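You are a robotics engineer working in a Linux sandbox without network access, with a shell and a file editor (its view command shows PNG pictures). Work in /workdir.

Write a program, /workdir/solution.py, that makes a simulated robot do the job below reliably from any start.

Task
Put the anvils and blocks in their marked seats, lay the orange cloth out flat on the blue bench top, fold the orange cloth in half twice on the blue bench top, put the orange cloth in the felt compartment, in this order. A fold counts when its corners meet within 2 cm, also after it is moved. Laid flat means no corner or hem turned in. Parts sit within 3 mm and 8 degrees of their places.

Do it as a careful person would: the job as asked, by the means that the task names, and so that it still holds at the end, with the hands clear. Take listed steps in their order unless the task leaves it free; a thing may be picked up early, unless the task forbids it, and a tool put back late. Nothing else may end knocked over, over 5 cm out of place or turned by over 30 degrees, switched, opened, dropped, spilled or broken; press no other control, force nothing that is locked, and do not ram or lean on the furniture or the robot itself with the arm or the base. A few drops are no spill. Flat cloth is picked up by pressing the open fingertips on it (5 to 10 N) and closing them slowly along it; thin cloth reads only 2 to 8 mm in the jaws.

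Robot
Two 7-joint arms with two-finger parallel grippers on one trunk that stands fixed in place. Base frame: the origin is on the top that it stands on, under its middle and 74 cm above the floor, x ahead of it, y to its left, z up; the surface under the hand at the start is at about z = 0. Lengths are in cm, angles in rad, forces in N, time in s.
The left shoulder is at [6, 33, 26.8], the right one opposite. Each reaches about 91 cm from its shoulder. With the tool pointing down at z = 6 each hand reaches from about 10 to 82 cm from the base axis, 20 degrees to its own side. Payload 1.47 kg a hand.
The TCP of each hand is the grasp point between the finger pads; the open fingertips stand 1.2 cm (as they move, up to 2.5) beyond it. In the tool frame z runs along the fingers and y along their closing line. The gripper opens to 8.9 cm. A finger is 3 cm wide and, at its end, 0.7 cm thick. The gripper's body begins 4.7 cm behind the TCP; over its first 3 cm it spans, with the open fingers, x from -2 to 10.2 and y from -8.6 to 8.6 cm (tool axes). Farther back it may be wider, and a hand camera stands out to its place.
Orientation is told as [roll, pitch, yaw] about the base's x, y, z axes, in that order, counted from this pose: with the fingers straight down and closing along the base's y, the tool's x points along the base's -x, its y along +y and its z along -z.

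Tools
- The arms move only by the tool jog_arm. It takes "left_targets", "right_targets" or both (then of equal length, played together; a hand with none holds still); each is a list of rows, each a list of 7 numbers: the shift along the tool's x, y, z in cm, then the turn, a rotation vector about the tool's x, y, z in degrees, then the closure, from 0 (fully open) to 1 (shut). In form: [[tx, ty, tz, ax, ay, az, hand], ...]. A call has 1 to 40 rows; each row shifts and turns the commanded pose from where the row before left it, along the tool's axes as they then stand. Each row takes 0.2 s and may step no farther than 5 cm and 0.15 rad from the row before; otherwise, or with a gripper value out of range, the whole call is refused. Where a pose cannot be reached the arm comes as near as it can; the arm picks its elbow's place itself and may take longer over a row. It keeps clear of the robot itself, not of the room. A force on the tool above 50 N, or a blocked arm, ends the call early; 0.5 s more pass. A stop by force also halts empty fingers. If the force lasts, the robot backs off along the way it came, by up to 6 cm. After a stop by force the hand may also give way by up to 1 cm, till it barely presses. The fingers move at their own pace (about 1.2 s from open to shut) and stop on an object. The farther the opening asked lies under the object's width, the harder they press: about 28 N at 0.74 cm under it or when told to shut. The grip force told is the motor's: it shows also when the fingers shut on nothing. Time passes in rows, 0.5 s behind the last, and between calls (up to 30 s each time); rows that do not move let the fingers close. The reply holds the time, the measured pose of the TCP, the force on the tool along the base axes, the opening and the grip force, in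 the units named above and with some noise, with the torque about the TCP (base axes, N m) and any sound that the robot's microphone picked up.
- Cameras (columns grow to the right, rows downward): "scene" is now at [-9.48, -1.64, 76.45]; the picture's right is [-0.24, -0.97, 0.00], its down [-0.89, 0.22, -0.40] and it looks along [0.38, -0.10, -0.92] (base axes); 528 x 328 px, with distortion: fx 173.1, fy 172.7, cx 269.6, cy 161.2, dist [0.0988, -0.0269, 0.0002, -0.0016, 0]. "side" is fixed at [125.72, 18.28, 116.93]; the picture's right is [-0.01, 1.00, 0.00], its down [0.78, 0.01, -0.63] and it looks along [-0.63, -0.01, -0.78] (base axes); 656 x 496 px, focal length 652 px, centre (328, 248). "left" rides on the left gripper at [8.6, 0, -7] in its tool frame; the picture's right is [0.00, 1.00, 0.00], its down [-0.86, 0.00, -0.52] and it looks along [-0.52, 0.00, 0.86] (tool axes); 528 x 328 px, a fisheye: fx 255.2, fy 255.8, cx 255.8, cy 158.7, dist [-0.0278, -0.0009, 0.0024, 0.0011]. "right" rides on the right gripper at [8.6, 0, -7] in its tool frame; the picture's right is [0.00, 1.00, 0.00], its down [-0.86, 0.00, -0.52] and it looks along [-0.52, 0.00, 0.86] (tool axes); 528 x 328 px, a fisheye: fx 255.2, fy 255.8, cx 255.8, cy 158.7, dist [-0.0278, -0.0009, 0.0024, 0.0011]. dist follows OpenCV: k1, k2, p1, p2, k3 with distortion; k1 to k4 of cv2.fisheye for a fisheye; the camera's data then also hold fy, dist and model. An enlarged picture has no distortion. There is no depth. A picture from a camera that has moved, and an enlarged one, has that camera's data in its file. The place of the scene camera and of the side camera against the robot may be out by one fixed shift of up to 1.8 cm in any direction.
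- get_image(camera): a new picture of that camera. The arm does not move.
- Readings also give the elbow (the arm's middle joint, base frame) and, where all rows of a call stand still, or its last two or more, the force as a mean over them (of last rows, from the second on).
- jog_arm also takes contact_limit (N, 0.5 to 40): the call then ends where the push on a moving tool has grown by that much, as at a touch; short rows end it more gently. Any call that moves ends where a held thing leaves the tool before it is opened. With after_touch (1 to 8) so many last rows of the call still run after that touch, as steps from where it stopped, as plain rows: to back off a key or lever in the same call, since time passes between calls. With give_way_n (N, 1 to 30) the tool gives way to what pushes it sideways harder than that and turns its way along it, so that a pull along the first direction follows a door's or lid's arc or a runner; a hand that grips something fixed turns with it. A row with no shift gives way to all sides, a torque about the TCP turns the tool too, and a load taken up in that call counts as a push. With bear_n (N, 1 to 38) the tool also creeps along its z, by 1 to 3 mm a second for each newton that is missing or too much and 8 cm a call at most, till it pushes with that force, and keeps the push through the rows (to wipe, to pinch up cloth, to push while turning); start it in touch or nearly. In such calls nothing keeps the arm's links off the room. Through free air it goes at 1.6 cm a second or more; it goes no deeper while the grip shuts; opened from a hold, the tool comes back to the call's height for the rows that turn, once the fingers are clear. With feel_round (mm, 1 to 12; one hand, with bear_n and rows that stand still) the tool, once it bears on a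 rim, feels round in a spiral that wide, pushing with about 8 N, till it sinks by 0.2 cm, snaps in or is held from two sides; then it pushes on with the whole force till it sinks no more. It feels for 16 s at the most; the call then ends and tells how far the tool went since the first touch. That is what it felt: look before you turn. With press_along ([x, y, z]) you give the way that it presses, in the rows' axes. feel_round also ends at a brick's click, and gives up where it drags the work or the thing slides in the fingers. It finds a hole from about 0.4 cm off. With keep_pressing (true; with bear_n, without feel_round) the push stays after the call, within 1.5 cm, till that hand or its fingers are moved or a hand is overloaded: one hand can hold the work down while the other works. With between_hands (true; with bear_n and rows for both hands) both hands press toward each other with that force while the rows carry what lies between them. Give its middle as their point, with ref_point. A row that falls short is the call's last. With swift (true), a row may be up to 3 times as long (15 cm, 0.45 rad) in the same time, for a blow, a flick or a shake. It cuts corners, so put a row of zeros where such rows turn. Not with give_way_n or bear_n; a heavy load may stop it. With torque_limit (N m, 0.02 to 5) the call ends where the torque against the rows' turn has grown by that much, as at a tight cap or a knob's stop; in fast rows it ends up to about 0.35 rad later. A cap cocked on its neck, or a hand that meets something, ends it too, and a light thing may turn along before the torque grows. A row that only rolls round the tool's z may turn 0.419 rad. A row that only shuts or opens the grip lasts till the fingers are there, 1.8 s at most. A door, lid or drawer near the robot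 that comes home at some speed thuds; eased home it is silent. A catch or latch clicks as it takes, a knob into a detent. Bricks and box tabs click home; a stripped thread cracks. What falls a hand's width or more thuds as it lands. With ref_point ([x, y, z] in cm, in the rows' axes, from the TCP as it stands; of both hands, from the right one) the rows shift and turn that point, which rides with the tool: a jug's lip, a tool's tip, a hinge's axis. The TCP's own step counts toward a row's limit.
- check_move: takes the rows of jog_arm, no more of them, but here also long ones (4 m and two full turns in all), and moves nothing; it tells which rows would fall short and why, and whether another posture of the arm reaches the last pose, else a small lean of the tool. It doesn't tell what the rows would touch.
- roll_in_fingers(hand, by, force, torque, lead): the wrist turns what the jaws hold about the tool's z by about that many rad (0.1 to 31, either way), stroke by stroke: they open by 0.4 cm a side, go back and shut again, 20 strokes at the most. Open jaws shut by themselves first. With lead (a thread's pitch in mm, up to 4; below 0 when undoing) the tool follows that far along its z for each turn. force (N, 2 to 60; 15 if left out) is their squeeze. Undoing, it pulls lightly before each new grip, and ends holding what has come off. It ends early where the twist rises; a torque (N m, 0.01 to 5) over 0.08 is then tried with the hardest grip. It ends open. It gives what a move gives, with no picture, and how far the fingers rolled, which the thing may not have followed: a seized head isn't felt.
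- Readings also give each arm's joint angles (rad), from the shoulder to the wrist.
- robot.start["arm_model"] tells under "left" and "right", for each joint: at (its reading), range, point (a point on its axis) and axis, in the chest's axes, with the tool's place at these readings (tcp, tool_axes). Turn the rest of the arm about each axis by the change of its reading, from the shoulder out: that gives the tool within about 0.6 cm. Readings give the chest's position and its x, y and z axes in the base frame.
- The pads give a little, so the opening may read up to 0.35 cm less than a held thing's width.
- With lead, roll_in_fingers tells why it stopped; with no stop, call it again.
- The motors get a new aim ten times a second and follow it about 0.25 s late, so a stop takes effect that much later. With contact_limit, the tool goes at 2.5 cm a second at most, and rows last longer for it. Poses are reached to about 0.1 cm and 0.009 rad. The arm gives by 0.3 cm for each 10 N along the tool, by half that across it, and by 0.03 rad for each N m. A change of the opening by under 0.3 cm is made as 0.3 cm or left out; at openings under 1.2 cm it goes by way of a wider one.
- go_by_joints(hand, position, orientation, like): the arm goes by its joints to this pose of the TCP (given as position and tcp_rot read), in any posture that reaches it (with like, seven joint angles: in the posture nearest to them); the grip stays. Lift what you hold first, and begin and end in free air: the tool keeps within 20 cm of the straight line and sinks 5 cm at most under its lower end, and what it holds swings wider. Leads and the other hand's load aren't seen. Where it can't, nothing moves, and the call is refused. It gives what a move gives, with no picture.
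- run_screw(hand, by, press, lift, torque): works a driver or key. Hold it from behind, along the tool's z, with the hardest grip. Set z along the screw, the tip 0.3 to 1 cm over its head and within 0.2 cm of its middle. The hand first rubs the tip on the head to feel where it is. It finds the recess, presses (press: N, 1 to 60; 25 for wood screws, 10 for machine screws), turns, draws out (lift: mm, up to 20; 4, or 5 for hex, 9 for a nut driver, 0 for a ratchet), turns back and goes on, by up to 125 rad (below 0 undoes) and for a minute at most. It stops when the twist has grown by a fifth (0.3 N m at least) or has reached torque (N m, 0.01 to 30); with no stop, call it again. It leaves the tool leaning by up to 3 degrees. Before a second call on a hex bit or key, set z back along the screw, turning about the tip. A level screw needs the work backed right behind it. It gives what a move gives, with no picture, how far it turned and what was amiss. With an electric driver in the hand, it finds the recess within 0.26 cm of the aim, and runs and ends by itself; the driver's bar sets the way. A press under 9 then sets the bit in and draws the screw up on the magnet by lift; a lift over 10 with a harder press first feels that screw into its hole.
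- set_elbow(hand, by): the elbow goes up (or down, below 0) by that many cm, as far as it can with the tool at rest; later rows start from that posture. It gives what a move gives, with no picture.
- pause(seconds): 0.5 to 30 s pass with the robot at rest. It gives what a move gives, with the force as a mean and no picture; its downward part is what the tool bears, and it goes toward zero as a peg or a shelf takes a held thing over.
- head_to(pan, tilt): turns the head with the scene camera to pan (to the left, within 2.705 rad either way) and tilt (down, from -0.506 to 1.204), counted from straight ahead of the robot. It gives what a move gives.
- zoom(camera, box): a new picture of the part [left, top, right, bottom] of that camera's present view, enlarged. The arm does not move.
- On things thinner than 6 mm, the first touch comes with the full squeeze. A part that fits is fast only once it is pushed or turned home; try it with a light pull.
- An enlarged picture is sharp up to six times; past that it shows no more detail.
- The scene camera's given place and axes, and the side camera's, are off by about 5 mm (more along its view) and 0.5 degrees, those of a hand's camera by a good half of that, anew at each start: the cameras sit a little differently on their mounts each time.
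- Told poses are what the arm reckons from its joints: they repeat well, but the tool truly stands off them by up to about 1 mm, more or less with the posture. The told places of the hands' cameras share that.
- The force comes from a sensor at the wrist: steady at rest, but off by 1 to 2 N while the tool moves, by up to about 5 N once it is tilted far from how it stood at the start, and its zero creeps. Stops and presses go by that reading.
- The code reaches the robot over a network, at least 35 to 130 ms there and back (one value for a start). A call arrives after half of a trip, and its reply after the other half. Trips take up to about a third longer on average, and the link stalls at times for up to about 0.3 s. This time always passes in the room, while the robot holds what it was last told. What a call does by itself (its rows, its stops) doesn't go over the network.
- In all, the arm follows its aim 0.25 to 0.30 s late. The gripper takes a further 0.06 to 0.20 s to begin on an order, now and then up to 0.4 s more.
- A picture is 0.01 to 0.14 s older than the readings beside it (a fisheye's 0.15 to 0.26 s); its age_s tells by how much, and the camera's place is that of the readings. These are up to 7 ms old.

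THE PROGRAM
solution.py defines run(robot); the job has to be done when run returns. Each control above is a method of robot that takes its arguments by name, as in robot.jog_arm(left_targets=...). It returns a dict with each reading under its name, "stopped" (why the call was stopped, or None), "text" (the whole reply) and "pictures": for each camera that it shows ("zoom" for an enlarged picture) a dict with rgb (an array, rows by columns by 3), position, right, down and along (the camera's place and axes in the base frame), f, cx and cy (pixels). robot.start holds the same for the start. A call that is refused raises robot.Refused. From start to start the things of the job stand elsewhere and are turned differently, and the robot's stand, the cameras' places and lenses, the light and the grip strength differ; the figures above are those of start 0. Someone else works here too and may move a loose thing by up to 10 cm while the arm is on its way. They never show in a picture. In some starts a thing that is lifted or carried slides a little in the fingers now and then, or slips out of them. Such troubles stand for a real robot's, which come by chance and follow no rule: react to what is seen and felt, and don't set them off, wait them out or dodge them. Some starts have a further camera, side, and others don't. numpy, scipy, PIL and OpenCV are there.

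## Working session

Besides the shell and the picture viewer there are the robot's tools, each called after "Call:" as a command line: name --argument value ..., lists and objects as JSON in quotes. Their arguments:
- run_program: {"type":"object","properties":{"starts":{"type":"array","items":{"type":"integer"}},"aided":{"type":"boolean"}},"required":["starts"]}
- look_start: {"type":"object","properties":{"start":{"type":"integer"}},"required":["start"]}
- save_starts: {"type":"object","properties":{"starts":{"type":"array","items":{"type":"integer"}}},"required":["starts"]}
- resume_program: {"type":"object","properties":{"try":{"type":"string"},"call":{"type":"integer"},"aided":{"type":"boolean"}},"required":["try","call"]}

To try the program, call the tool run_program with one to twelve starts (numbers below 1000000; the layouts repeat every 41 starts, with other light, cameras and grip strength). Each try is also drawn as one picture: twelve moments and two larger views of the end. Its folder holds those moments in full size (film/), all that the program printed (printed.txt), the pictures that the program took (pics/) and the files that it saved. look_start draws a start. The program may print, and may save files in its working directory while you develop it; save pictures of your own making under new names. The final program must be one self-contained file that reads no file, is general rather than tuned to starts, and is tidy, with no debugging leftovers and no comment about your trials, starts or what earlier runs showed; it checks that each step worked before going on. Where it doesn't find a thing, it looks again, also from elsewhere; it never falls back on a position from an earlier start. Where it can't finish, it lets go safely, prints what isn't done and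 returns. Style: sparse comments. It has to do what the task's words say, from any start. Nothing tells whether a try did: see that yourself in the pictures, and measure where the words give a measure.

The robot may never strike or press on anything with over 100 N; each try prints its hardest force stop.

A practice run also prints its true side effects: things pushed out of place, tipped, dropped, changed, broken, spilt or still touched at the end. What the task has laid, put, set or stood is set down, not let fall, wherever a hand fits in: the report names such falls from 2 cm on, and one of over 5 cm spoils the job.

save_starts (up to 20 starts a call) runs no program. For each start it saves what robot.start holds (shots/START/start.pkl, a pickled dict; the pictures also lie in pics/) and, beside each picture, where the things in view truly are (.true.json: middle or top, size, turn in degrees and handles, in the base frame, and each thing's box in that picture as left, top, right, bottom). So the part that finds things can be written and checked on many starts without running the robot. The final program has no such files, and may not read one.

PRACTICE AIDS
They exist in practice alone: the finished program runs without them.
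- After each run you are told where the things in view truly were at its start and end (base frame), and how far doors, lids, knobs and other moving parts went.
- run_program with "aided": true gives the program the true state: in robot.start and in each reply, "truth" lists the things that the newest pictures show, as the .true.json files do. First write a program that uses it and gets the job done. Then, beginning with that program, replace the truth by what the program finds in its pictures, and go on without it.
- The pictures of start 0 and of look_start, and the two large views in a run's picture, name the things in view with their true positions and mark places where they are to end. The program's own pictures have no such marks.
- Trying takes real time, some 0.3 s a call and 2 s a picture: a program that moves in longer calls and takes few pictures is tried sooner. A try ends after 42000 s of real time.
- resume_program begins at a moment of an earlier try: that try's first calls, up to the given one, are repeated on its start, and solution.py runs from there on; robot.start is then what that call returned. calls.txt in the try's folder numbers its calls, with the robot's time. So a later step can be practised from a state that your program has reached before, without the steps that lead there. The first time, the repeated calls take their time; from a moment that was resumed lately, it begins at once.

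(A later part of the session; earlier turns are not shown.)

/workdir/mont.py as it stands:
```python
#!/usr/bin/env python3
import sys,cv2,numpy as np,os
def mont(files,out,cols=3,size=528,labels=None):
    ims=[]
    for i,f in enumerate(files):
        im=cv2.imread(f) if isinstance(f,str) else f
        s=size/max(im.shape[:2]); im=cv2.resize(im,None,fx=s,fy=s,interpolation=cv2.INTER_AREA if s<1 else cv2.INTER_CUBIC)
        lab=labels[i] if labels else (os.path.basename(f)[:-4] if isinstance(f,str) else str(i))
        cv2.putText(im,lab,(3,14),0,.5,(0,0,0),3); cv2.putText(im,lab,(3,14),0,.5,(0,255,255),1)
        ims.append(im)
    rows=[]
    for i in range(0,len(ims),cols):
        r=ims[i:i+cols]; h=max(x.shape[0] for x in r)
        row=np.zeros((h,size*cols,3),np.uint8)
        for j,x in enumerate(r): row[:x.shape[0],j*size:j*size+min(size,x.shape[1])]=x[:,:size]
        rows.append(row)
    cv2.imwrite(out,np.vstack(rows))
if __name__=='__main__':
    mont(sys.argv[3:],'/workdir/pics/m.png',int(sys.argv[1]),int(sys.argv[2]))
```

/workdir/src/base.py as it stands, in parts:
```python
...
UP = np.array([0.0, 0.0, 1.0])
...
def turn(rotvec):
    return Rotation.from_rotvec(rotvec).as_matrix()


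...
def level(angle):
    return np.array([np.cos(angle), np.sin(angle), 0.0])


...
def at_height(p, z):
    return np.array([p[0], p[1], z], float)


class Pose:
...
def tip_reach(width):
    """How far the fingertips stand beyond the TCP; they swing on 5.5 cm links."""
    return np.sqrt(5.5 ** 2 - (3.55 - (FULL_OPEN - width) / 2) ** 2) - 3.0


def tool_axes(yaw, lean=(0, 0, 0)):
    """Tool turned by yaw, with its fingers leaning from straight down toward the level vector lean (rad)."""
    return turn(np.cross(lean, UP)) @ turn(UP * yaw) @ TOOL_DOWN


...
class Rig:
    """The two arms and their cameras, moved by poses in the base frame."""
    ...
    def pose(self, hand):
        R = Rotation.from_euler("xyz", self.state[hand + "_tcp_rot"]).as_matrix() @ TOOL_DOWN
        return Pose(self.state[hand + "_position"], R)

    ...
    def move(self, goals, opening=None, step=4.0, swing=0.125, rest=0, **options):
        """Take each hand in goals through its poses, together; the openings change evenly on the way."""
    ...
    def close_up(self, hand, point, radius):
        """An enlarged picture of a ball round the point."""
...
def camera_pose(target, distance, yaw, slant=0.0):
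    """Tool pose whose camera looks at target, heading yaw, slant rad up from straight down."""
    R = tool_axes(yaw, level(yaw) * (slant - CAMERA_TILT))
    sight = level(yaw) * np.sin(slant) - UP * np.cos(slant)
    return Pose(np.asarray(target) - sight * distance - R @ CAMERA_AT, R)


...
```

Call:
run_program --starts '[0,3,4]' --aided true

```text
start 0: the program ran to its end; ended at 64 s after 46 calls; force stops 0; side effects: anvil cloth is still touched; picture: runs/005_start0/film.png
truly, at the start (base frame, cm): flat anvil middle [53.8, -2.5, 2.0], turned 141.0 degrees; vee anvil middle [38.0, -16.8, 3.5], turned 45.0 degrees; steel hardness block middle [34.9, -23.0, 2.1], turned -33.0 degrees; brass hardness block middle [41.8, -11.5, 2.1], turned -35.0 degrees; orange cloth middle [56.6, 29.1, 2.4], its own corners [[48.1, 29.9, 1.1], [57.9, 37.5, 0.1], [52.5, 35.5, 2.9], [57.1, 18.5, 0.1]], 20% lying open; blue bench top top [31.8, 15.6, 0.0], turned 45.0 degrees; felt compartment top [25.6, 0.5, 1.8], turned 45.0 degrees; anvil case middle [27.6, -1.5, 2.7], turned 45.0 degrees; anvil case work board middle [30.1, -3.9, 1.7], turned 45.0 degrees
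truly, at the end (base frame, cm): flat anvil middle [53.8, -2.5, 2.0], turned 141.0 degrees; vee anvil middle [38.0, -16.8, 3.5], turned 45.0 degrees; steel hardness block middle [34.9, -23.0, 2.1], turned -33.0 degrees; brass hardness block middle [41.8, -11.5, 2.1], turned -35.0 degrees; orange cloth middle [47.0, 22.6, 36.5], its own corners [[52.9, 18.6, 28.7], [50.4, 25.3, 16.9], [44.2, 19.7, 29.4], [50.0, 22.7, 51.1]], 15% lying open; blue bench top top [31.8, 15.6, 0.0], turned 45.0 degrees; felt compartment top [25.6, 0.5, 1.8], turned 45.0 degrees; anvil case middle [27.6, -1.5, 2.7], turned 45.0 degrees; anvil case work board middle [30.1, -3.9, 1.7], turned 45.0 degrees
17.1], [46.4, 26.3, 30.0], [46.9, 20.1, 51.2]], 'lies_open': 0.15}
r 527 57.3 [39.38, -10.29, 36.65] [0.0, -0.855, 1.307] [-0.3, 0.1, -0.4] 8.88 0.0 [0.021, -0.646, 0.182, 2.457, 1.0, 1.108, 1.644] None ["right joints allow a turn about the tool's z of: [1.396, -6.283]"]
{'name': 'orange cloth', 'centre': [49.1, 22.6, 36.7], 'corners': [[41.5, 19.9, 29.1], [55.2, 18.5, 21.9], [58.2, 23.0, 26.9], [43.1, 29.1, 28.6]], 'top_z': 53.8, 'own_corners': [[41.5, 19.9, 29.1], [51.1, 17.9, 17.2], [47.3, 24.4, 29.9], [46.9, 20.1, 51.2]], 'lies_open': 0.14}
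turn 559 59.1 [48.04, 21.98, 54.39] [0.0, 0.002, -2.496] [-0.2, 0.1, -0.2] 0.24 28.1 [0.382, 0.192, -0.169, 0.833, 0.037, 2.119, 0.88] None ["left joints allow a turn about the tool's z of: [4.014, -2.269]"]
{'name': 'orange cloth', 'centre': [48.7, 23.2, 36.6], 'corners': [[44.2, 16.6, 29.0], [55.7, 23.2, 20.8], [55.3, 29.6, 26.9], [40.7, 25.1, 28.3]], 'top_z': 53.8, 'own_corners': [[44.2, 16.6, 29.0], [53.5, 21.0, 17.3], [46.7, 22.5, 29.7], [48.2, 19.9, 51.2]], 'lies_open': 0.14}
turn 587 60.8 [47.97, 21.99, 54.42] [0.0, 0.0, -1.893] [-0.5, -0.3, -0.1] 0.24 27.5 [0.414, 0.19, -0.213, 0.834, 0.047, 2.121, 1.477] None ["left joints allow a turn about the tool's z of: [4.538, -1.571]"]
{'name': 'orange cloth', 'centre': [47.8, 23.3, 36.6], 'corners': [[40.0, 20.5, 28.4], [47.7, 15.4, 29.0], [53.7, 26.9, 20.8], [49.9, 32.1, 26.9]], 'top_z': 53.8, 'own_corners': [[47.7, 15.4, 29.0], [53.0, 23.9, 17.3], [46.2, 21.4, 29.8], [49.3, 20.4, 51.2]], 'lies_open': 0.14}
turn 616 62.5 [47.98, 21.94, 54.51] [0.002, 0.0, -1.292] [-0.6, 0.2, -0.1] 0.24 27.3 [0.447, 0.194, -0.26, 0.827, 0.058, 2.122, 2.072] None ["left joints allow a turn about the tool's z of: [5.236, -1.047]"]
{'name': 'orange cloth', 'centre': [47.0, 23.1, 36.7], 'corners': [[42.0, 16.2, 28.5], [51.3, 16.5, 29.0], [47.7, 31.1, 28.0], [44.4, 31.9, 27.0]], 'top_z': 53.8, 'own_corners': [[51.3, 16.5, 29.0], [51.0, 26.0, 17.2], [46.0, 20.8, 29.9], [50.0, 21.5, 51.2]], 'lies_open': 0.14}
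turn 643 64.2 [48.01, 22.07, 54.38] [0.002, -0.001, -0.698] [-0.4, -0.1, -0.1] 0.24 27.9 [0.48, 0.192, -0.305, 0.84, 0.066, 2.117, 2.658] None ["left joints allow a turn about the tool's z of: [5.76, -0.349]"]
{'name': 'orange cloth', 'centre': [47.0, 22.5, 36.5], 'corners': [[45.6, 12.5, 29.0], [52.9, 18.7, 28.7], [46.0, 31.1, 28.6], [39.1, 24.4, 29.1]], 'top_z': 53.7, 'own_corners': [[52.9, 18.7, 28.7], [50.4, 25.3, 16.9], [44.4, 19.7, 29.4], [50.0, 22.7, 51.1]], 'lies_open': 0.15}

start 3: the program ran to its end; ended at 66 s after 46 calls; force stops 0; side effects: anvil cloth is still touched; picture: runs/005_start3/film.png
truly, at the start (base frame, cm): flat anvil middle [47.2, -7.6, 3.2], turned 45.0 degrees; vee anvil middle [39.2, -14.1, 3.4], turned 114.0 degrees; steel hardness block middle [32.4, -26.0, 1.8], turned -83.0 degrees; brass hardness block middle [46.1, -15.9, 1.5], turned 129.0 degrees; orange cloth middle [57.9, 18.9, 2.3], its own corners [[50.8, 20.7, 1.8], [59.0, 27.8, 0.1], [56.1, 25.2, 0.2], [58.7, 9.3, 0.1]], 22% lying open; blue bench top top [31.8, 15.6, 0.0], turned 45.0 degrees; felt compartment top [25.6, 0.5, 1.8], turned 45.0 degrees; anvil case middle [27.6, -1.5, 2.7], turned 45.0 degrees; anvil case work board middle [30.0, -3.9, 1.7], turned 45.0 degrees
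truly, at the end (base frame, cm): flat anvil middle [47.2, -7.6, 3.2], turned 45.0 degrees; vee anvil middle [39.2, -14.1, 3.4], turned 114.0 degrees; steel hardness block middle [32.4, -26.0, 1.8], turned -83.0 degrees; brass hardness block middle [46.1, -15.9, 1.5], turned 129.0 degrees; orange cloth middle [47.4, 21.8, 37.8], its own corners [[52.0, 24.6, 35.1], [46.8, 19.4, 18.4], [45.5, 22.9, 26.8], [47.1, 24.6, 47.2]], 13% lying open; blue bench top top [31.8, 15.6, 0.0], turned 45.0 degrees; felt compartment top [25.6, 0.5, 1.8], turned 45.0 degrees; anvil case middle [27.6, -1.5, 2.7], turned 45.0 degrees; anvil case work board middle [30.0, -3.9, 1.7], turned 45.0 degrees
18.5], [50.0, 23.9, 27.1], [50.4, 20.7, 47.3]], 'lies_open': 0.14}
r 503 58.1 [39.37, -10.2, 36.77] [-0.005, -0.853, 1.314] [-0.1, 0.3, 0.3] 8.88 0.0 [0.024, -0.646, 0.18, 2.452, 0.997, 1.108, 1.644] None ["right joints allow a turn about the tool's z of: [1.396, -6.283]"]
{'name': 'orange cloth', 'centre': [48.6, 22.3, 37.9], 'corners': [[38.8, 19.9, 33.5], [56.6, 18.3, 26.7], [56.4, 26.3, 28.6], [38.2, 23.1, 31.3]], 'top_z': 53.8, 'own_corners': [[46.3, 16.6, 35.1], [47.9, 23.9, 18.4], [49.3, 24.3, 27.2], [50.4, 20.7, 47.3]], 'lies_open': 0.13}
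turn 537 60.1 [48.02, 22.02, 54.46] [-0.002, 0.001, -2.464] [-0.1, -0.2, -0.2] 0.2 27.4 [0.846, 0.258, -0.873, 0.817, 0.232, 2.143, 0.796] None ["left joints allow a turn about the tool's z of: [3.84, -2.443]"]
{'name': 'orange cloth', 'centre': [48.2, 22.7, 37.8], 'corners': [[40.2, 14.9, 33.2], [56.9, 24.5, 26.6], [52.2, 30.9, 28.7], [39.4, 16.9, 31.2]], 'top_z': 53.6, 'own_corners': [[49.6, 17.1, 35.1], [46.5, 23.7, 18.3], [49.2, 24.3, 26.9], [50.6, 22.2, 47.2]], 'lies_open': 0.14}
turn 565 62.0 [48.0, 22.0, 54.43] [0.0, 0.002, -1.855] [0.2, 0.1, -0.1] 0.2 27.8 [0.885, 0.267, -0.935, 0.82, 0.253, 2.143, 1.393] None ["left joints allow a turn about the tool's z of: [4.538, -1.745]"]
{'name': 'orange cloth', 'centre': [47.7, 22.5, 37.7], 'corners': [[43.8, 12.7, 31.2], [45.6, 11.4, 33.2], [53.8, 28.8, 26.4], [46.3, 31.6, 28.6]], 'top_z': 53.5, 'own_corners': [[52.1, 18.7, 35.0], [45.6, 22.1, 18.3], [47.9, 24.6, 26.8], [50.0, 23.6, 47.1]], 'lies_open': 0.13}
turn 596 63.8 [48.01, 21.97, 54.37] [0.0, -0.002, -1.264] [-0.4, -0.2, 0.0] 0.2 28.0 [0.962, 0.295, -1.08, 0.827, 0.312, 2.149, 1.953] None ["left joints allow a turn about the tool's z of: [5.061, -1.222]"]
{'name': 'orange cloth', 'centre': [47.5, 22.2, 37.7], 'corners': [[49.9, 11.9, 31.3], [52.2, 11.9, 33.2], [49.1, 30.6, 26.4], [41.3, 29.0, 28.5]], 'top_z': 53.5, 'own_corners': [[53.0, 21.7, 34.9], [45.9, 20.5, 18.2], [46.5, 24.0, 26.8], [48.7, 24.5, 47.1]], 'lies_open': 0.13}
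turn 627 65.7 [47.9, 22.0, 54.48] [0.002, -0.003, -0.649] [-0.2, 0.5, -0.1] 0.2 27.3 [1.004, 0.312, -1.168, 0.827, 0.347, 2.155, 2.545] None ["left joints allow a turn about the tool's z of: [5.76, -0.698]"]
{'name': 'orange cloth', 'centre': [47.4, 21.8, 37.8], 'corners': [[38.4, 24.0, 28.6], [55.4, 15.0, 31.4], [57.1, 16.4, 33.4], [43.9, 29.6, 26.4]], 'top_z': 53.6, 'own_corners': [[52.0, 24.7, 35.1], [46.9, 19.4, 18.4], [45.5, 22.9, 26.8], [47.0, 24.5, 47.2]], 'lies_open': 0.13}

start 4: the program ran to its end; ended at 64 s after 46 calls; force stops 0; side effects: anvil cloth is still touched; picture: runs/005_start4/film.png
truly, at the start (base frame, cm): flat anvil middle [50.9, -7.6, 3.0], turned -77.0 degrees; vee anvil middle [44.5, -19.8, 1.6], turned -113.0 degrees; steel hardness block middle [33.4, -21.4, 2.1], turned 45.0 degrees; brass hardness block middle [42.6, -12.2, 2.1], turned 45.0 degrees; orange cloth middle [56.9, 26.0, 2.1], its own corners [[48.4, 23.3, 2.2], [57.3, 35.3, 0.1], [56.0, 30.0, 5.5], [56.2, 16.0, 0.1]], 27% lying open; blue bench top top [31.8, 15.6, 0.0], turned 45.0 degrees; felt compartment top [25.6, 0.5, 1.8], turned 45.0 degrees; anvil case middle [27.6, -1.5, 2.7], turned 45.0 degrees; anvil case work board middle [30.1, -3.9, 1.7], turned 45.0 degrees
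truly, at the end (base frame, cm): flat anvil middle [50.9, -7.6, 3.0], turned -77.0 degrees; vee anvil middle [44.5, -19.8, 1.6], turned -113.0 degrees; steel hardness block middle [33.4, -21.4, 2.1], turned 45.0 degrees; brass hardness block middle [42.6, -12.2, 2.1], turned 45.0 degrees; orange cloth middle [47.0, 22.5, 38.8], its own corners [[52.0, 24.8, 34.3], [42.2, 20.5, 19.6], [44.6, 27.5, 29.3], [47.7, 24.8, 47.9]], 14% lying open; blue bench top top [31.8, 15.6, 0.0], turned 45.0 degrees; felt compartment top [25.6, 0.5, 1.8], turned 45.0 degrees; anvil case middle [27.6, -1.5, 2.7], turned 45.0 degrees; anvil case work board middle [30.1, -3.9, 1.7], turned 45.0 degrees
 [53.9, 20.3, 29.0], [50.7, 19.4, 47.6]], 'lies_open': 0.15}
r 514 56.6 [39.28, -10.27, 36.68] [0.004, -0.85, 1.307] [0.5, 0.3, -0.1] 8.89 0.1 [-0.23, -0.684, 0.349, 2.438, 1.098, 1.243, 1.581] None ["right joints allow a turn about the tool's z of: [1.571, -6.283]"]
{'name': 'orange cloth', 'centre': [48.7, 21.9, 38.7], 'corners': [[37.1, 21.0, 33.4], [54.9, 13.3, 31.0], [54.8, 22.6, 25.3], [44.7, 26.6, 23.7]], 'top_z': 54.2, 'own_corners': [[47.0, 17.4, 34.4], [49.0, 26.6, 19.4], [54.3, 20.5, 28.9], [50.7, 19.4, 47.5]], 'lies_open': 0.14}
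turn 554 58.6 [48.06, 22.0, 54.44] [0.0, 0.002, -2.613] [0.0, 0.0, -0.6] 0.19 28.2 [0.276, 0.192, -0.024, 0.829, 0.005, 2.121, 0.782] None ["left joints allow a turn about the tool's z of: [3.84, -2.269]"]
{'name': 'orange cloth', 'centre': [48.9, 22.3, 38.7], 'corners': [[39.0, 16.1, 33.0], [58.6, 17.9, 31.3], [54.2, 25.8, 25.5], [43.5, 24.9, 23.6]], 'top_z': 54.2, 'own_corners': [[49.4, 16.6, 34.4], [47.5, 27.0, 19.4], [54.6, 23.8, 29.1], [51.8, 21.3, 47.6]], 'lies_open': 0.14}
turn 586 60.4 [47.92, 21.99, 54.43] [0.002, -0.002, -2.014] [0.0, -0.3, -0.6] 0.19 28.2 [0.309, 0.185, -0.073, 0.838, 0.017, 2.117, 1.375] None ["left joints allow a turn about the tool's z of: [4.538, -1.745]"]
{'name': 'orange cloth', 'centre': [48.4, 23.0, 38.7], 'corners': [[43.7, 12.4, 32.7], [58.6, 24.2, 31.3], [50.8, 29.1, 25.6], [42.7, 22.4, 23.5]], 'top_z': 54.2, 'own_corners': [[52.0, 18.8, 34.2], [44.6, 26.5, 19.4], [52.2, 27.4, 29.2], [50.8, 23.6, 47.6]], 'lies_open': 0.14}
turn 616 62.1 [48.09, 21.98, 54.37] [0.0, -0.002, -1.408] [0.0, -0.5, -0.5] 0.19 28.4 [0.344, 0.19, -0.12, 0.834, 0.028, 2.117, 1.972] None ["left joints allow a turn about the tool's z of: [5.061, -1.047]"]
{'name': 'orange cloth', 'centre': [47.8, 23.0, 38.7], 'corners': [[43.5, 19.4, 23.5], [50.2, 11.9, 32.7], [55.7, 29.1, 31.3], [46.4, 29.4, 25.6]], 'top_z': 54.1, 'own_corners': [[53.2, 21.8, 34.3], [42.8, 23.9, 19.4], [48.6, 28.7, 29.2], [49.4, 24.7, 47.7]], 'lies_open': 0.14}
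turn 649 63.9 [47.91, 22.02, 54.48] [0.002, 0.003, -0.811] [0.2, -0.2, -0.5] 0.19 27.9 [0.382, 0.194, -0.169, 0.824, 0.033, 2.128, 2.564] None ["left joints allow a turn about the tool's z of: [5.585, -0.524]"]
{'name': 'orange cloth', 'centre': [47.0, 22.6, 38.8], 'corners': [[45.2, 17.1, 23.7], [55.2, 14.9, 32.7], [50.4, 31.7, 31.3], [42.1, 27.1, 25.8]], 'top_z': 54.2, 'own_corners': [[52.0, 24.8, 34.4], [42.2, 20.5, 19.6], [44.6, 27.5, 29.3], [47.7, 24.8, 47.8]], 'lies_open': 0.14}
```

```bash
cd /workdir; ls runs; cat runs/*5_start0/printed.txt | cut -c1-600
```

```text
002_start1
004_start0
005_start0
005_start3
005_start4
{'stopped': None, 'text': 'left hand would fall short: row 5 (row 5: the arm is stretched; short by 12.7 cm and 0.0 rad; no clear posture reaches the last pose from here)', 'left hand would fall short': 'row 5 (row 5: the arm is stretched; short by 12.7 cm and 0.0 rad; no clear posture reaches the last pose from here)', 'truth': [{'name': 'flat anvil', 'centre': [53.8, -2.5, 2.0], 'size': [4.0, 4.0, 3.5], 'yaw': 141.0, 'tilt': 90, 'foot_top_z': [-0.4, 4.3]}, {'name': 'vee anvil', 'centre': [38.0, -16.8, 3.5], 'size': [3.4, 3.4, 4.2], 'yaw': 45.0, 'tilt': 0, 'foot_top_z': [1.4, 5.6]}, {'name': 
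{'stopped': None, 'text': 'every row is in reach', 'every row is in reach': '', 'pictures': {}}
go 13 5.1 [39.96, 44.99, 5.94] [-0.003, 0.001, 2.616] [0.2, -0.3, 0.2] 8.88 0.0 [0.164, -0.035, -0.508, 2.642, -0.035, 0.527, -0.838] None ["left joints allow a turn about the tool's z of: [2.094, -3.84]"]
['stopped', 'text', 'time', 'left_position', 'left_tcp_rot', 'left_ft_force', 'left_wrist_torque', 'left_width', 'left_finger_force', 'left_joint angles', 'left_elbow', 'right_position', 'right_tcp_rot', 'right_ft_force', 'right_wrist_torque', 'right_width', 'right_finger_force', 'right_joint angles', 'right_elbow', 'chest position', 'chest axes', 'head pan, tilt', 'truth', 'pictures', 'arm_model', "left joints allow a turn about the tool's z of"]
still 16 5.9 [39.99, 45.0, 5.96] [-0.002, 0.0, 2.616] [0.0, 0.0, 0.0] 8.88 0.0 [0.164, -0.035, -0.508, 2.641, -0.035, 0.529, -0.838] None ["left joints allow a turn about the tool's z of: [2.094, -3.84]"]
still 18 6.8 [39.99, 45.0, 5.96] [-0.002, 0.0, 2.616] [-0.1, 0.3, 0.1] 8.88 0.0 [0.164, -0.035, -0.508, 2.641, -0.035, 0.529, -0.838] None ["left joints allow a turn about the tool's z of: [2.094, -3.84]"]
still 20 7.6 [39.99, 45.0, 5.96] [-0.002, 0.0, 2.616] [0.0, 0.0, 0.1] 8.88 0.0 [0.164, -0.035, -0.508, 2.641, -0.035, 0.529, -0.838] None ["left joints allow a turn about the tool's z of: [2.094, -3.84]"]
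grip 22 8.4 [39.99, 45.0, 5.96] [-0.002, 0.0, 2.616] [-0.2, -0.1, 0.2] 8.88 0.1 [0.164, -0.035, -0.508, 2.641, -0.035, 0.529, -0.838] None ["left joints allow a turn about the tool's z of: [2.094, -3.84]"]
near 25 9.4 [40.01, 45.02, 1.69] [0.002, -0.002, 2.616] [-0.2, -0.1, 0.4] 8.88 0.0 [0.159, 0.131, -0.469, 2.644, 0.155, 0.387, -0.977] None ["left joints allow a turn about the tool's z of: [2.094, -4.712]"]
touch 8.9 1.20 29 11.1 [40.03, 45.02, 1.23] [0.0, 0.0, 2.618] [-0.5, -0.1, 0.7] 8.88 0.2 [0.152, 0.148, -0.459, 2.642, 0.182, 0.372, -0.995] stopped in row 6 (left hand): the force on the tool changed by as much as was asked; the commanded pose now lies on the row's line, as far along as the tool got ["left joints allow a turn about the tool's z of: [2.094, -4.712]", "stopped in row 6 (left hand): the force on the tool changed by as much as was asked; the commanded pose now lies on the row's line, as far along as the tool got"]
still 33 12.3 [40.03, 45.02, 1.23] [0.0, 0.0, 2.616] [-0.4, -0.3, 0.4] 8.88 0.8 [0.152, 0.148, -0.459, 2.642, 0.18, 0.372, -0.995] None ["left joints allow a turn about the tool's z of: [2.094, -4.712]"]
grip 39 14.8 [39.97, 44.96, 3.95] [0.0, 0.0, 2.623] [0.1, 0.3, 0.0] 4.03 0.0 [0.175, 0.04, -0.506, 2.646, 0.044, 0.461, -0.888] None ["left joints allow a turn about the tool's z of: [2.094, -4.712]"]
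near 42 15.6 [40.02, 44.98, 2.96] [0.0, 0.0, 2.614] [-0.1, 0.3, 0.3] 4.03 0.1 [0.171, 0.08, -0.494, 2.648, 0.093, 0.426, -0.932] None ["left joints allow a turn about the tool's z of: [2.094, -4.712]"]
touch 4 2.39 47 17.3 [39.99, 44.97, 2.43] [0.0, 0.0, 2.614] [-0.2, 0.2, 0.5] 4.03 0.1 [0.168, 0.101, -0.485, 2.648, 0.119, 0.407, -0.951] stopped in row 5 (left hand): the force on the tool changed by as much as was asked; the commanded pose now lies on the row's line, as far along as the tool got ["left joints allow a turn about the tool's z of: [2.094, -4.712]", "stopped in row 5 (left hand): the force on the tool changed by as much as was asked; the commanded pose now lies on the row's line, as far along as the tool got"]
still 51 18.5 [39.98, 44.97, 2.43] [0.0, 0.0, 2.614] [-0.4, 0.1, 0.3] 4.03 0.1 [0.168, 0.101, -0.485, 2.648, 0.119, 0.408, -0.951] None ["left joints allow a turn about the tool's z of: [2.094, -4.712]"]
grip 57 20.7 [40.04, 45.0, 3.99] [0.0, 0.0, 2.624] [-0.1, 0.1, 0.1] 0.0 20.6 [0.173, 0.04, -0.506, 2.644, 0.044, 0.463, -0.89] None ["left joints allow a turn about the tool's z of: [2.094, -4.712]"]
near 59 21.5 [39.95, 45.02, 2.95] [0.0, 0.0, 2.615] [-0.2, 0.0, 0.1] 0.0 20.9 [0.169, 0.08, -0.494, 2.646, 0.093, 0.426, -0.934] None ["left joints allow a turn about the tool's z of: [2.094, -4.712]"]
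touch 0 2.43 64 23.1 [39.99, 45.01, 2.44] [0.0, 0.0, 2.615] [0.0, 0.1, 0.2] 0.0 20.3 [0.166, 0.099, -0.485, 2.646, 0.117, 0.408, -0.951] stopped in row 5 (left hand): the force on the tool changed by as much as was asked; the commanded pose now lies on the row's line, as far along as the tool got ["left joints allow a turn about the tool's z of: [2.094, -4.712]", "stopped in row 5 (left hand): the force on the tool changed by as much as was asked; the commanded pose now lies on the row's line, as far along as the tool got"]
still 68 24.4 [40.0, 45.01, 2.45] [0.0, 0.0, 2.615] [-0.2, -0.1, 0.0] 0.0 20.6 [0.166, 0.099, -0.487, 2.648, 0.117, 0.408, -0.951] None ["left joints allow a turn about the tool's z of: [2.094, -4.712]"]
above 84 29.4 [57.09, 19.91, 5.33] [0.0, 0.005, -3.098] [-0.1, 0.3, 0.3] 5.04 0.0 [0.384, 0.438, -0.138, 2.009, 0.087, 0.698, 0.236] None ["left joints allow a turn about the tool's z of: [4.014, -3.491]"]
touch 119 32.5 [57.0, 20.01, 2.51] [0.007, 0.002, -3.089] [-0.3, 0.2, 1.2] 5.04 0.1 [0.37, 0.494, -0.124, 2.018, 0.108, 0.632, 0.223] stopped in row 12 (left hand): the force on the tool changed by as much as was asked; the commanded pose now lies on the row's line, as far along as the tool got ["left joints allow a turn about the tool's z of: [4.014, -3.491]", "stopped in row 12 (left hand): the force on the tool changed by as much as was asked; the commanded pose now lies on the row's line, as far along as the tool got"]
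pinch 302 42.1 [57.14, 20.0, 2.93] [0.0, 0.005, -3.089] [0.6, 0.1, 5.7] 0.77 9.9 [0.375, 0.489, -0.131, 2.014, 0.099, 0.642, 0.234] None ["left joints allow a turn about the tool's z of: [4.014, -3.491]"]
lift 330 43.8 [56.9, 20.04, 11.99] [0.005, -0.01, -3.098] [-0.3, 0.2, -0.1] 0.24 27.9 [0.379, 0.318, -0.141, 1.962, 0.066, 0.874, 0.244] None ["left joints allow a turn about the tool's z of: [3.491, -3.316]"]
lift 388 47.6 [47.87, 21.86, 54.39] [0.0, 0.0, -3.096] [-0.4, -0.1, -0.2] 0.24 28.3 [0.353, 0.187, -0.126, 0.838, 0.026, 2.119, 0.288] None ["left joints allow a turn about the tool's z of: [3.316, -2.793]"]
{'name': 'orange cloth', 'centre': [48.8, 22.8, 36.7], 'corners': [[40.8, 20.3, 29.2], [54.4, 18.6, 21.7], [57.6, 23.1, 26.6], [43.2, 29.3, 28.6]], 'top_z': 53.7, 'own_corners': [[40.8, 20.3, 29.2], [50.3, 18.1, 17.1], [46.4, 26.3, 30.0], [46.9, 20.1, 51.2]], 'lies_open': 0.15}
r 527 57.3 [39.38, -10.29, 36.65] [0.0, -0.855, 1.307] [-0.3, 0.1, -0.4] 8.88 0.0 [0.021, -0.646, 0.182, 2.457, 1.0, 1.108, 1.644] None ["right joints allow a turn about the tool's z of: [1.396, -6.283]"]
{'name': 'orange cloth', 'centre': [49.1, 22.6, 36.7], 'corners': [[41.5, 19.9, 29.1], [55.2, 18.5, 21.9], [58.2, 23.0, 26.9], [43.1, 29.1, 28.6]], 'top_z': 53.8, 'own_corners': [[41.5, 19.9, 29.1], [51.1, 17.9, 17.2], [47.3, 24.4, 29.9], [46.9, 20.1, 51.2]], 'lies_open': 0.14}
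turn 559 59.1 [48.04, 21.98, 54.39] [0.0, 0.002, -2.496] [-0.2, 0.1, -0.2] 0.24 28.1 [0.382, 0.192, -0.169, 0.833, 0.037, 2.119, 0.88] None ["left joints allow a turn about the tool's z of: [4.014, -2.269]"]
{'name': 'orange cloth', 'centre': [48.7, 23.2, 36.6], 'corners': [[44.2, 16.6, 29.0], [55.7, 23.2, 20.8], [55.3, 29.6, 26.9], [40.7, 25.1, 28.3]], 'top_z': 53.8, 'own_corners': [[44.2, 16.6, 29.0], [53.5, 21.0, 17.3], [46.7, 22.5, 29.7], [48.2, 19.9, 51.2]], 'lies_open': 0.14}
turn 587 60.8 [47.97, 21.99, 54.42] [0.0, 0.0, -1.893] [-0.5, -0.3, -0.1] 0.24 27.5 [0.414, 0.19, -0.213, 0.834, 0.047, 2.121, 1.477] None ["left joints allow a turn about the tool's z of: [4.538, -1.571]"]
{'name': 'orange cloth', 'centre': [47.8, 23.3, 36.6], 'corners': [[40.0, 20.5, 28.4], [47.7, 15.4, 29.0], [53.7, 26.9, 20.8], [49.9, 32.1, 26.9]], 'top_z': 53.8, 'own_corners': [[47.7, 15.4, 29.0], [53.0, 23.9, 17.3], [46.2, 21.4, 29.8], [49.3, 20.4, 51.2]], 'lies_open': 0.14}
turn 616 62.5 [47.98, 21.94, 54.51] [0.002, 0.0, -1.292] [-0.6, 0.2, -0.1] 0.24 27.3 [0.447, 0.194, -0.26, 0.827, 0.058, 2.122, 2.072] None ["left joints allow a turn about the tool's z of: [5.236, -1.047]"]
{'name': 'orange cloth', 'centre': [47.0, 23.1, 36.7], 'corners': [[42.0, 16.2, 28.5], [51.3, 16.5, 29.0], [47.7, 31.1, 28.0], [44.4, 31.9, 27.0]], 'top_z': 53.8, 'own_corners': [[51.3, 16.5, 29.0], [51.0, 26.0, 17.2], [46.0, 20.8, 29.9], [50.0, 21.5, 51.2]], 'lies_open': 0.14}
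turn 643 64.2 [48.01, 22.07, 54.38] [0.002, -0.001, -0.698] [-0.4, -0.1, -0.1] 0.24 27.9 [0.48, 0.192, -0.305, 0.84, 0.066, 2.117, 2.658] None ["left joints allow a turn about the tool's z of: [5.76, -0.349]"]
{'name': 'orange cloth', 'centre': [47.0, 22.5, 36.5], 'corners': [[45.6, 12.5, 29.0], [52.9, 18.7, 28.7], [46.0, 31.1, 28.6], [39.1, 24.4, 29.1]], 'top_z': 53.7, 'own_corners': [[52.9, 18.7, 28.7], [50.4, 25.3, 16.9], [44.4, 19.7, 29.4], [50.0, 22.7, 51.1]], 'lies_open': 0.15}
```

```bash
cd /workdir/runs; ls 005_start0/pics/*.png | xargs -n1 basename | tr '\n' ' '; cd 005_start0/pics; z=($(ls *zoom.png)); s=($(ls *side.png)); /workdir/mont.py 4 460 ${z[@]} ${s[1]} ../../005_start3/pics/${z[0]} ../../005_start3/pics/${z[1]} ../../005_start3/pics/${z[2]} ../../005_start3/pics/${z[3]}
```

```text
000_left.png 000_right.png 000_scene.png 000_side.png 029_left.png 030_zoom.png 034_zoom.png 036_zoom.png 039_side.png 040_scene.png 041_left.png 045_right.png 046_zoom.png 048_zoom.png 050_zoom.png 053_zoom.png 055_side.png 
```

View /workdir/pics/m.png

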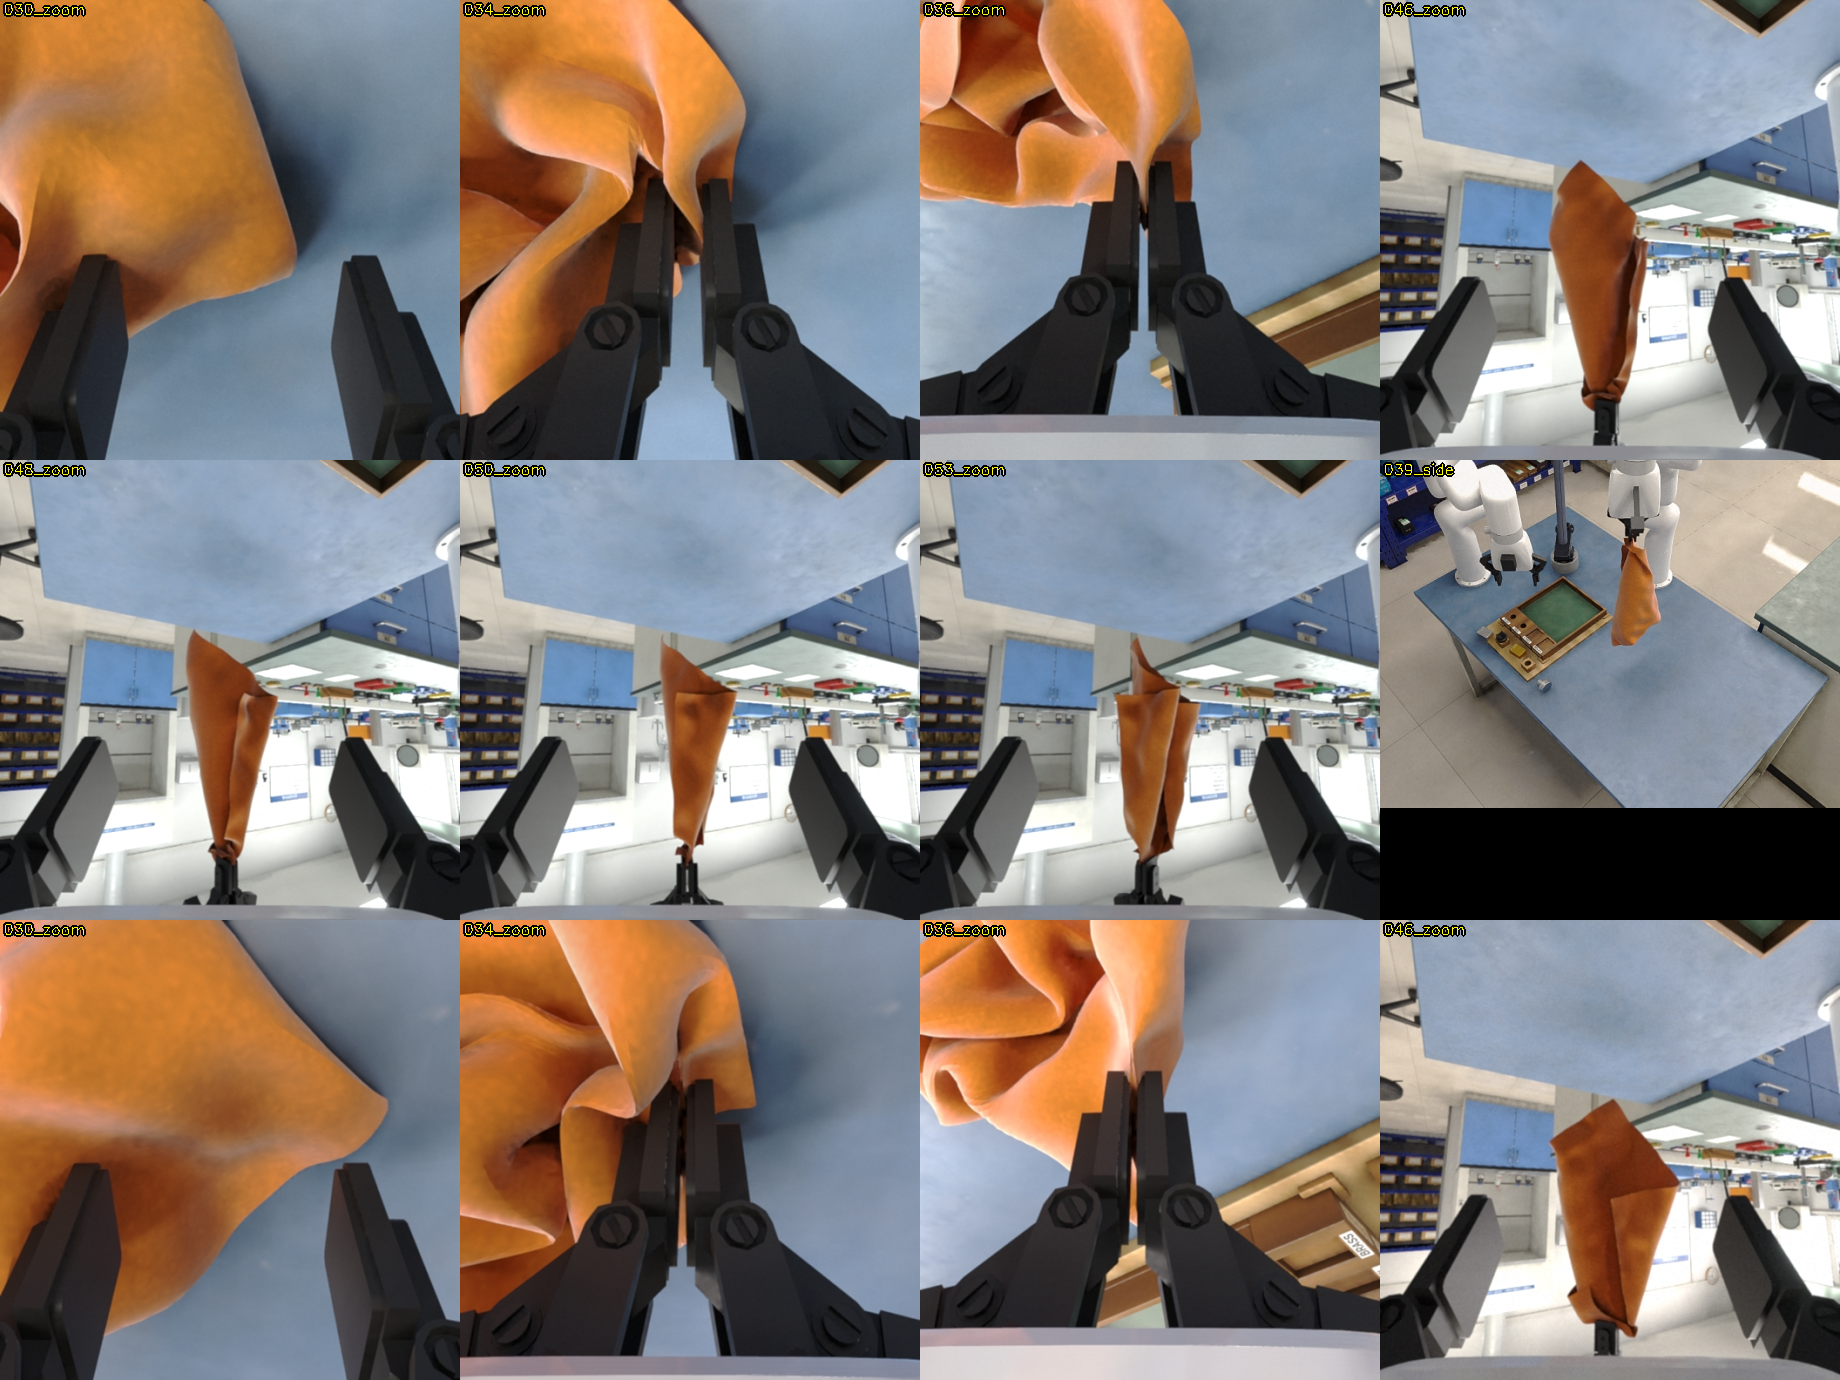

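```bash
cd /workdir
cat > src/exp2.py <<'E'
import pickle,time
def T(rig,name):
    return [t for t in rig.robot.start['truth'] if t['name']==name][0]
def run(robot):
    rig=Rig(robot); log=[]; t0=time.time()
    c=T(rig,'anvil case'); a=np.radians(c['yaw']); case=Pose(at_height(c['centre'],0),turn(UP*a))
    def shot(h,p,r,tag):
        rig.close_up(h,p,r)
        log.append(dict(hand=h,tag=tag,pic=rig.state['pictures']['zoom'],tool=(rig.pose(h).p,rig.pose(h).R),q=rig.state[h+'_joint angles'],t=time.time()-t0,sim=rig.state['time']))
    names=['flat anvil','vee anvil','steel hardness block','brass hardness block']
    msgs=[]
    for yaw,slant,dist in ((-90,8,40),(-175,32,38),(-270,32,38),(-335,28,38)):
        r=rig.move({'right':camera_pose(case([1,-15,2])+level(a+np.radians(yaw))*4,dist,a+np.radians(yaw),np.radians(slant))}); msgs.append(r['text'])
        shot('right',case([1,-12,2]),25,'wide')
        shot('right',case([0,-12,3]),13,'seats')
        for n in names: shot('right',T(rig,n)['centre'],6.5,n)
    rig.move({'right':Pose([32,-35,28],tool_axes(np.radians(90)))})
    for yaw,slant,dist in ((-45,20,34),(60,25,34),(180,25,34)):
        r=rig.move({'left':camera_pose(case([0,-5,3]),dist,a+np.radians(yaw),np.radians(slant))}); msgs.append(r['text'])
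        shot('left',case([0,-3,3]),17,'seats')
    pickle.dump(dict(log=log,truth=robot.start['truth'],msgs=msgs),open('data.pkl','wb'))
E
cat src/base.py src/exp2.py > solution.py
```

```text
(no output)
```

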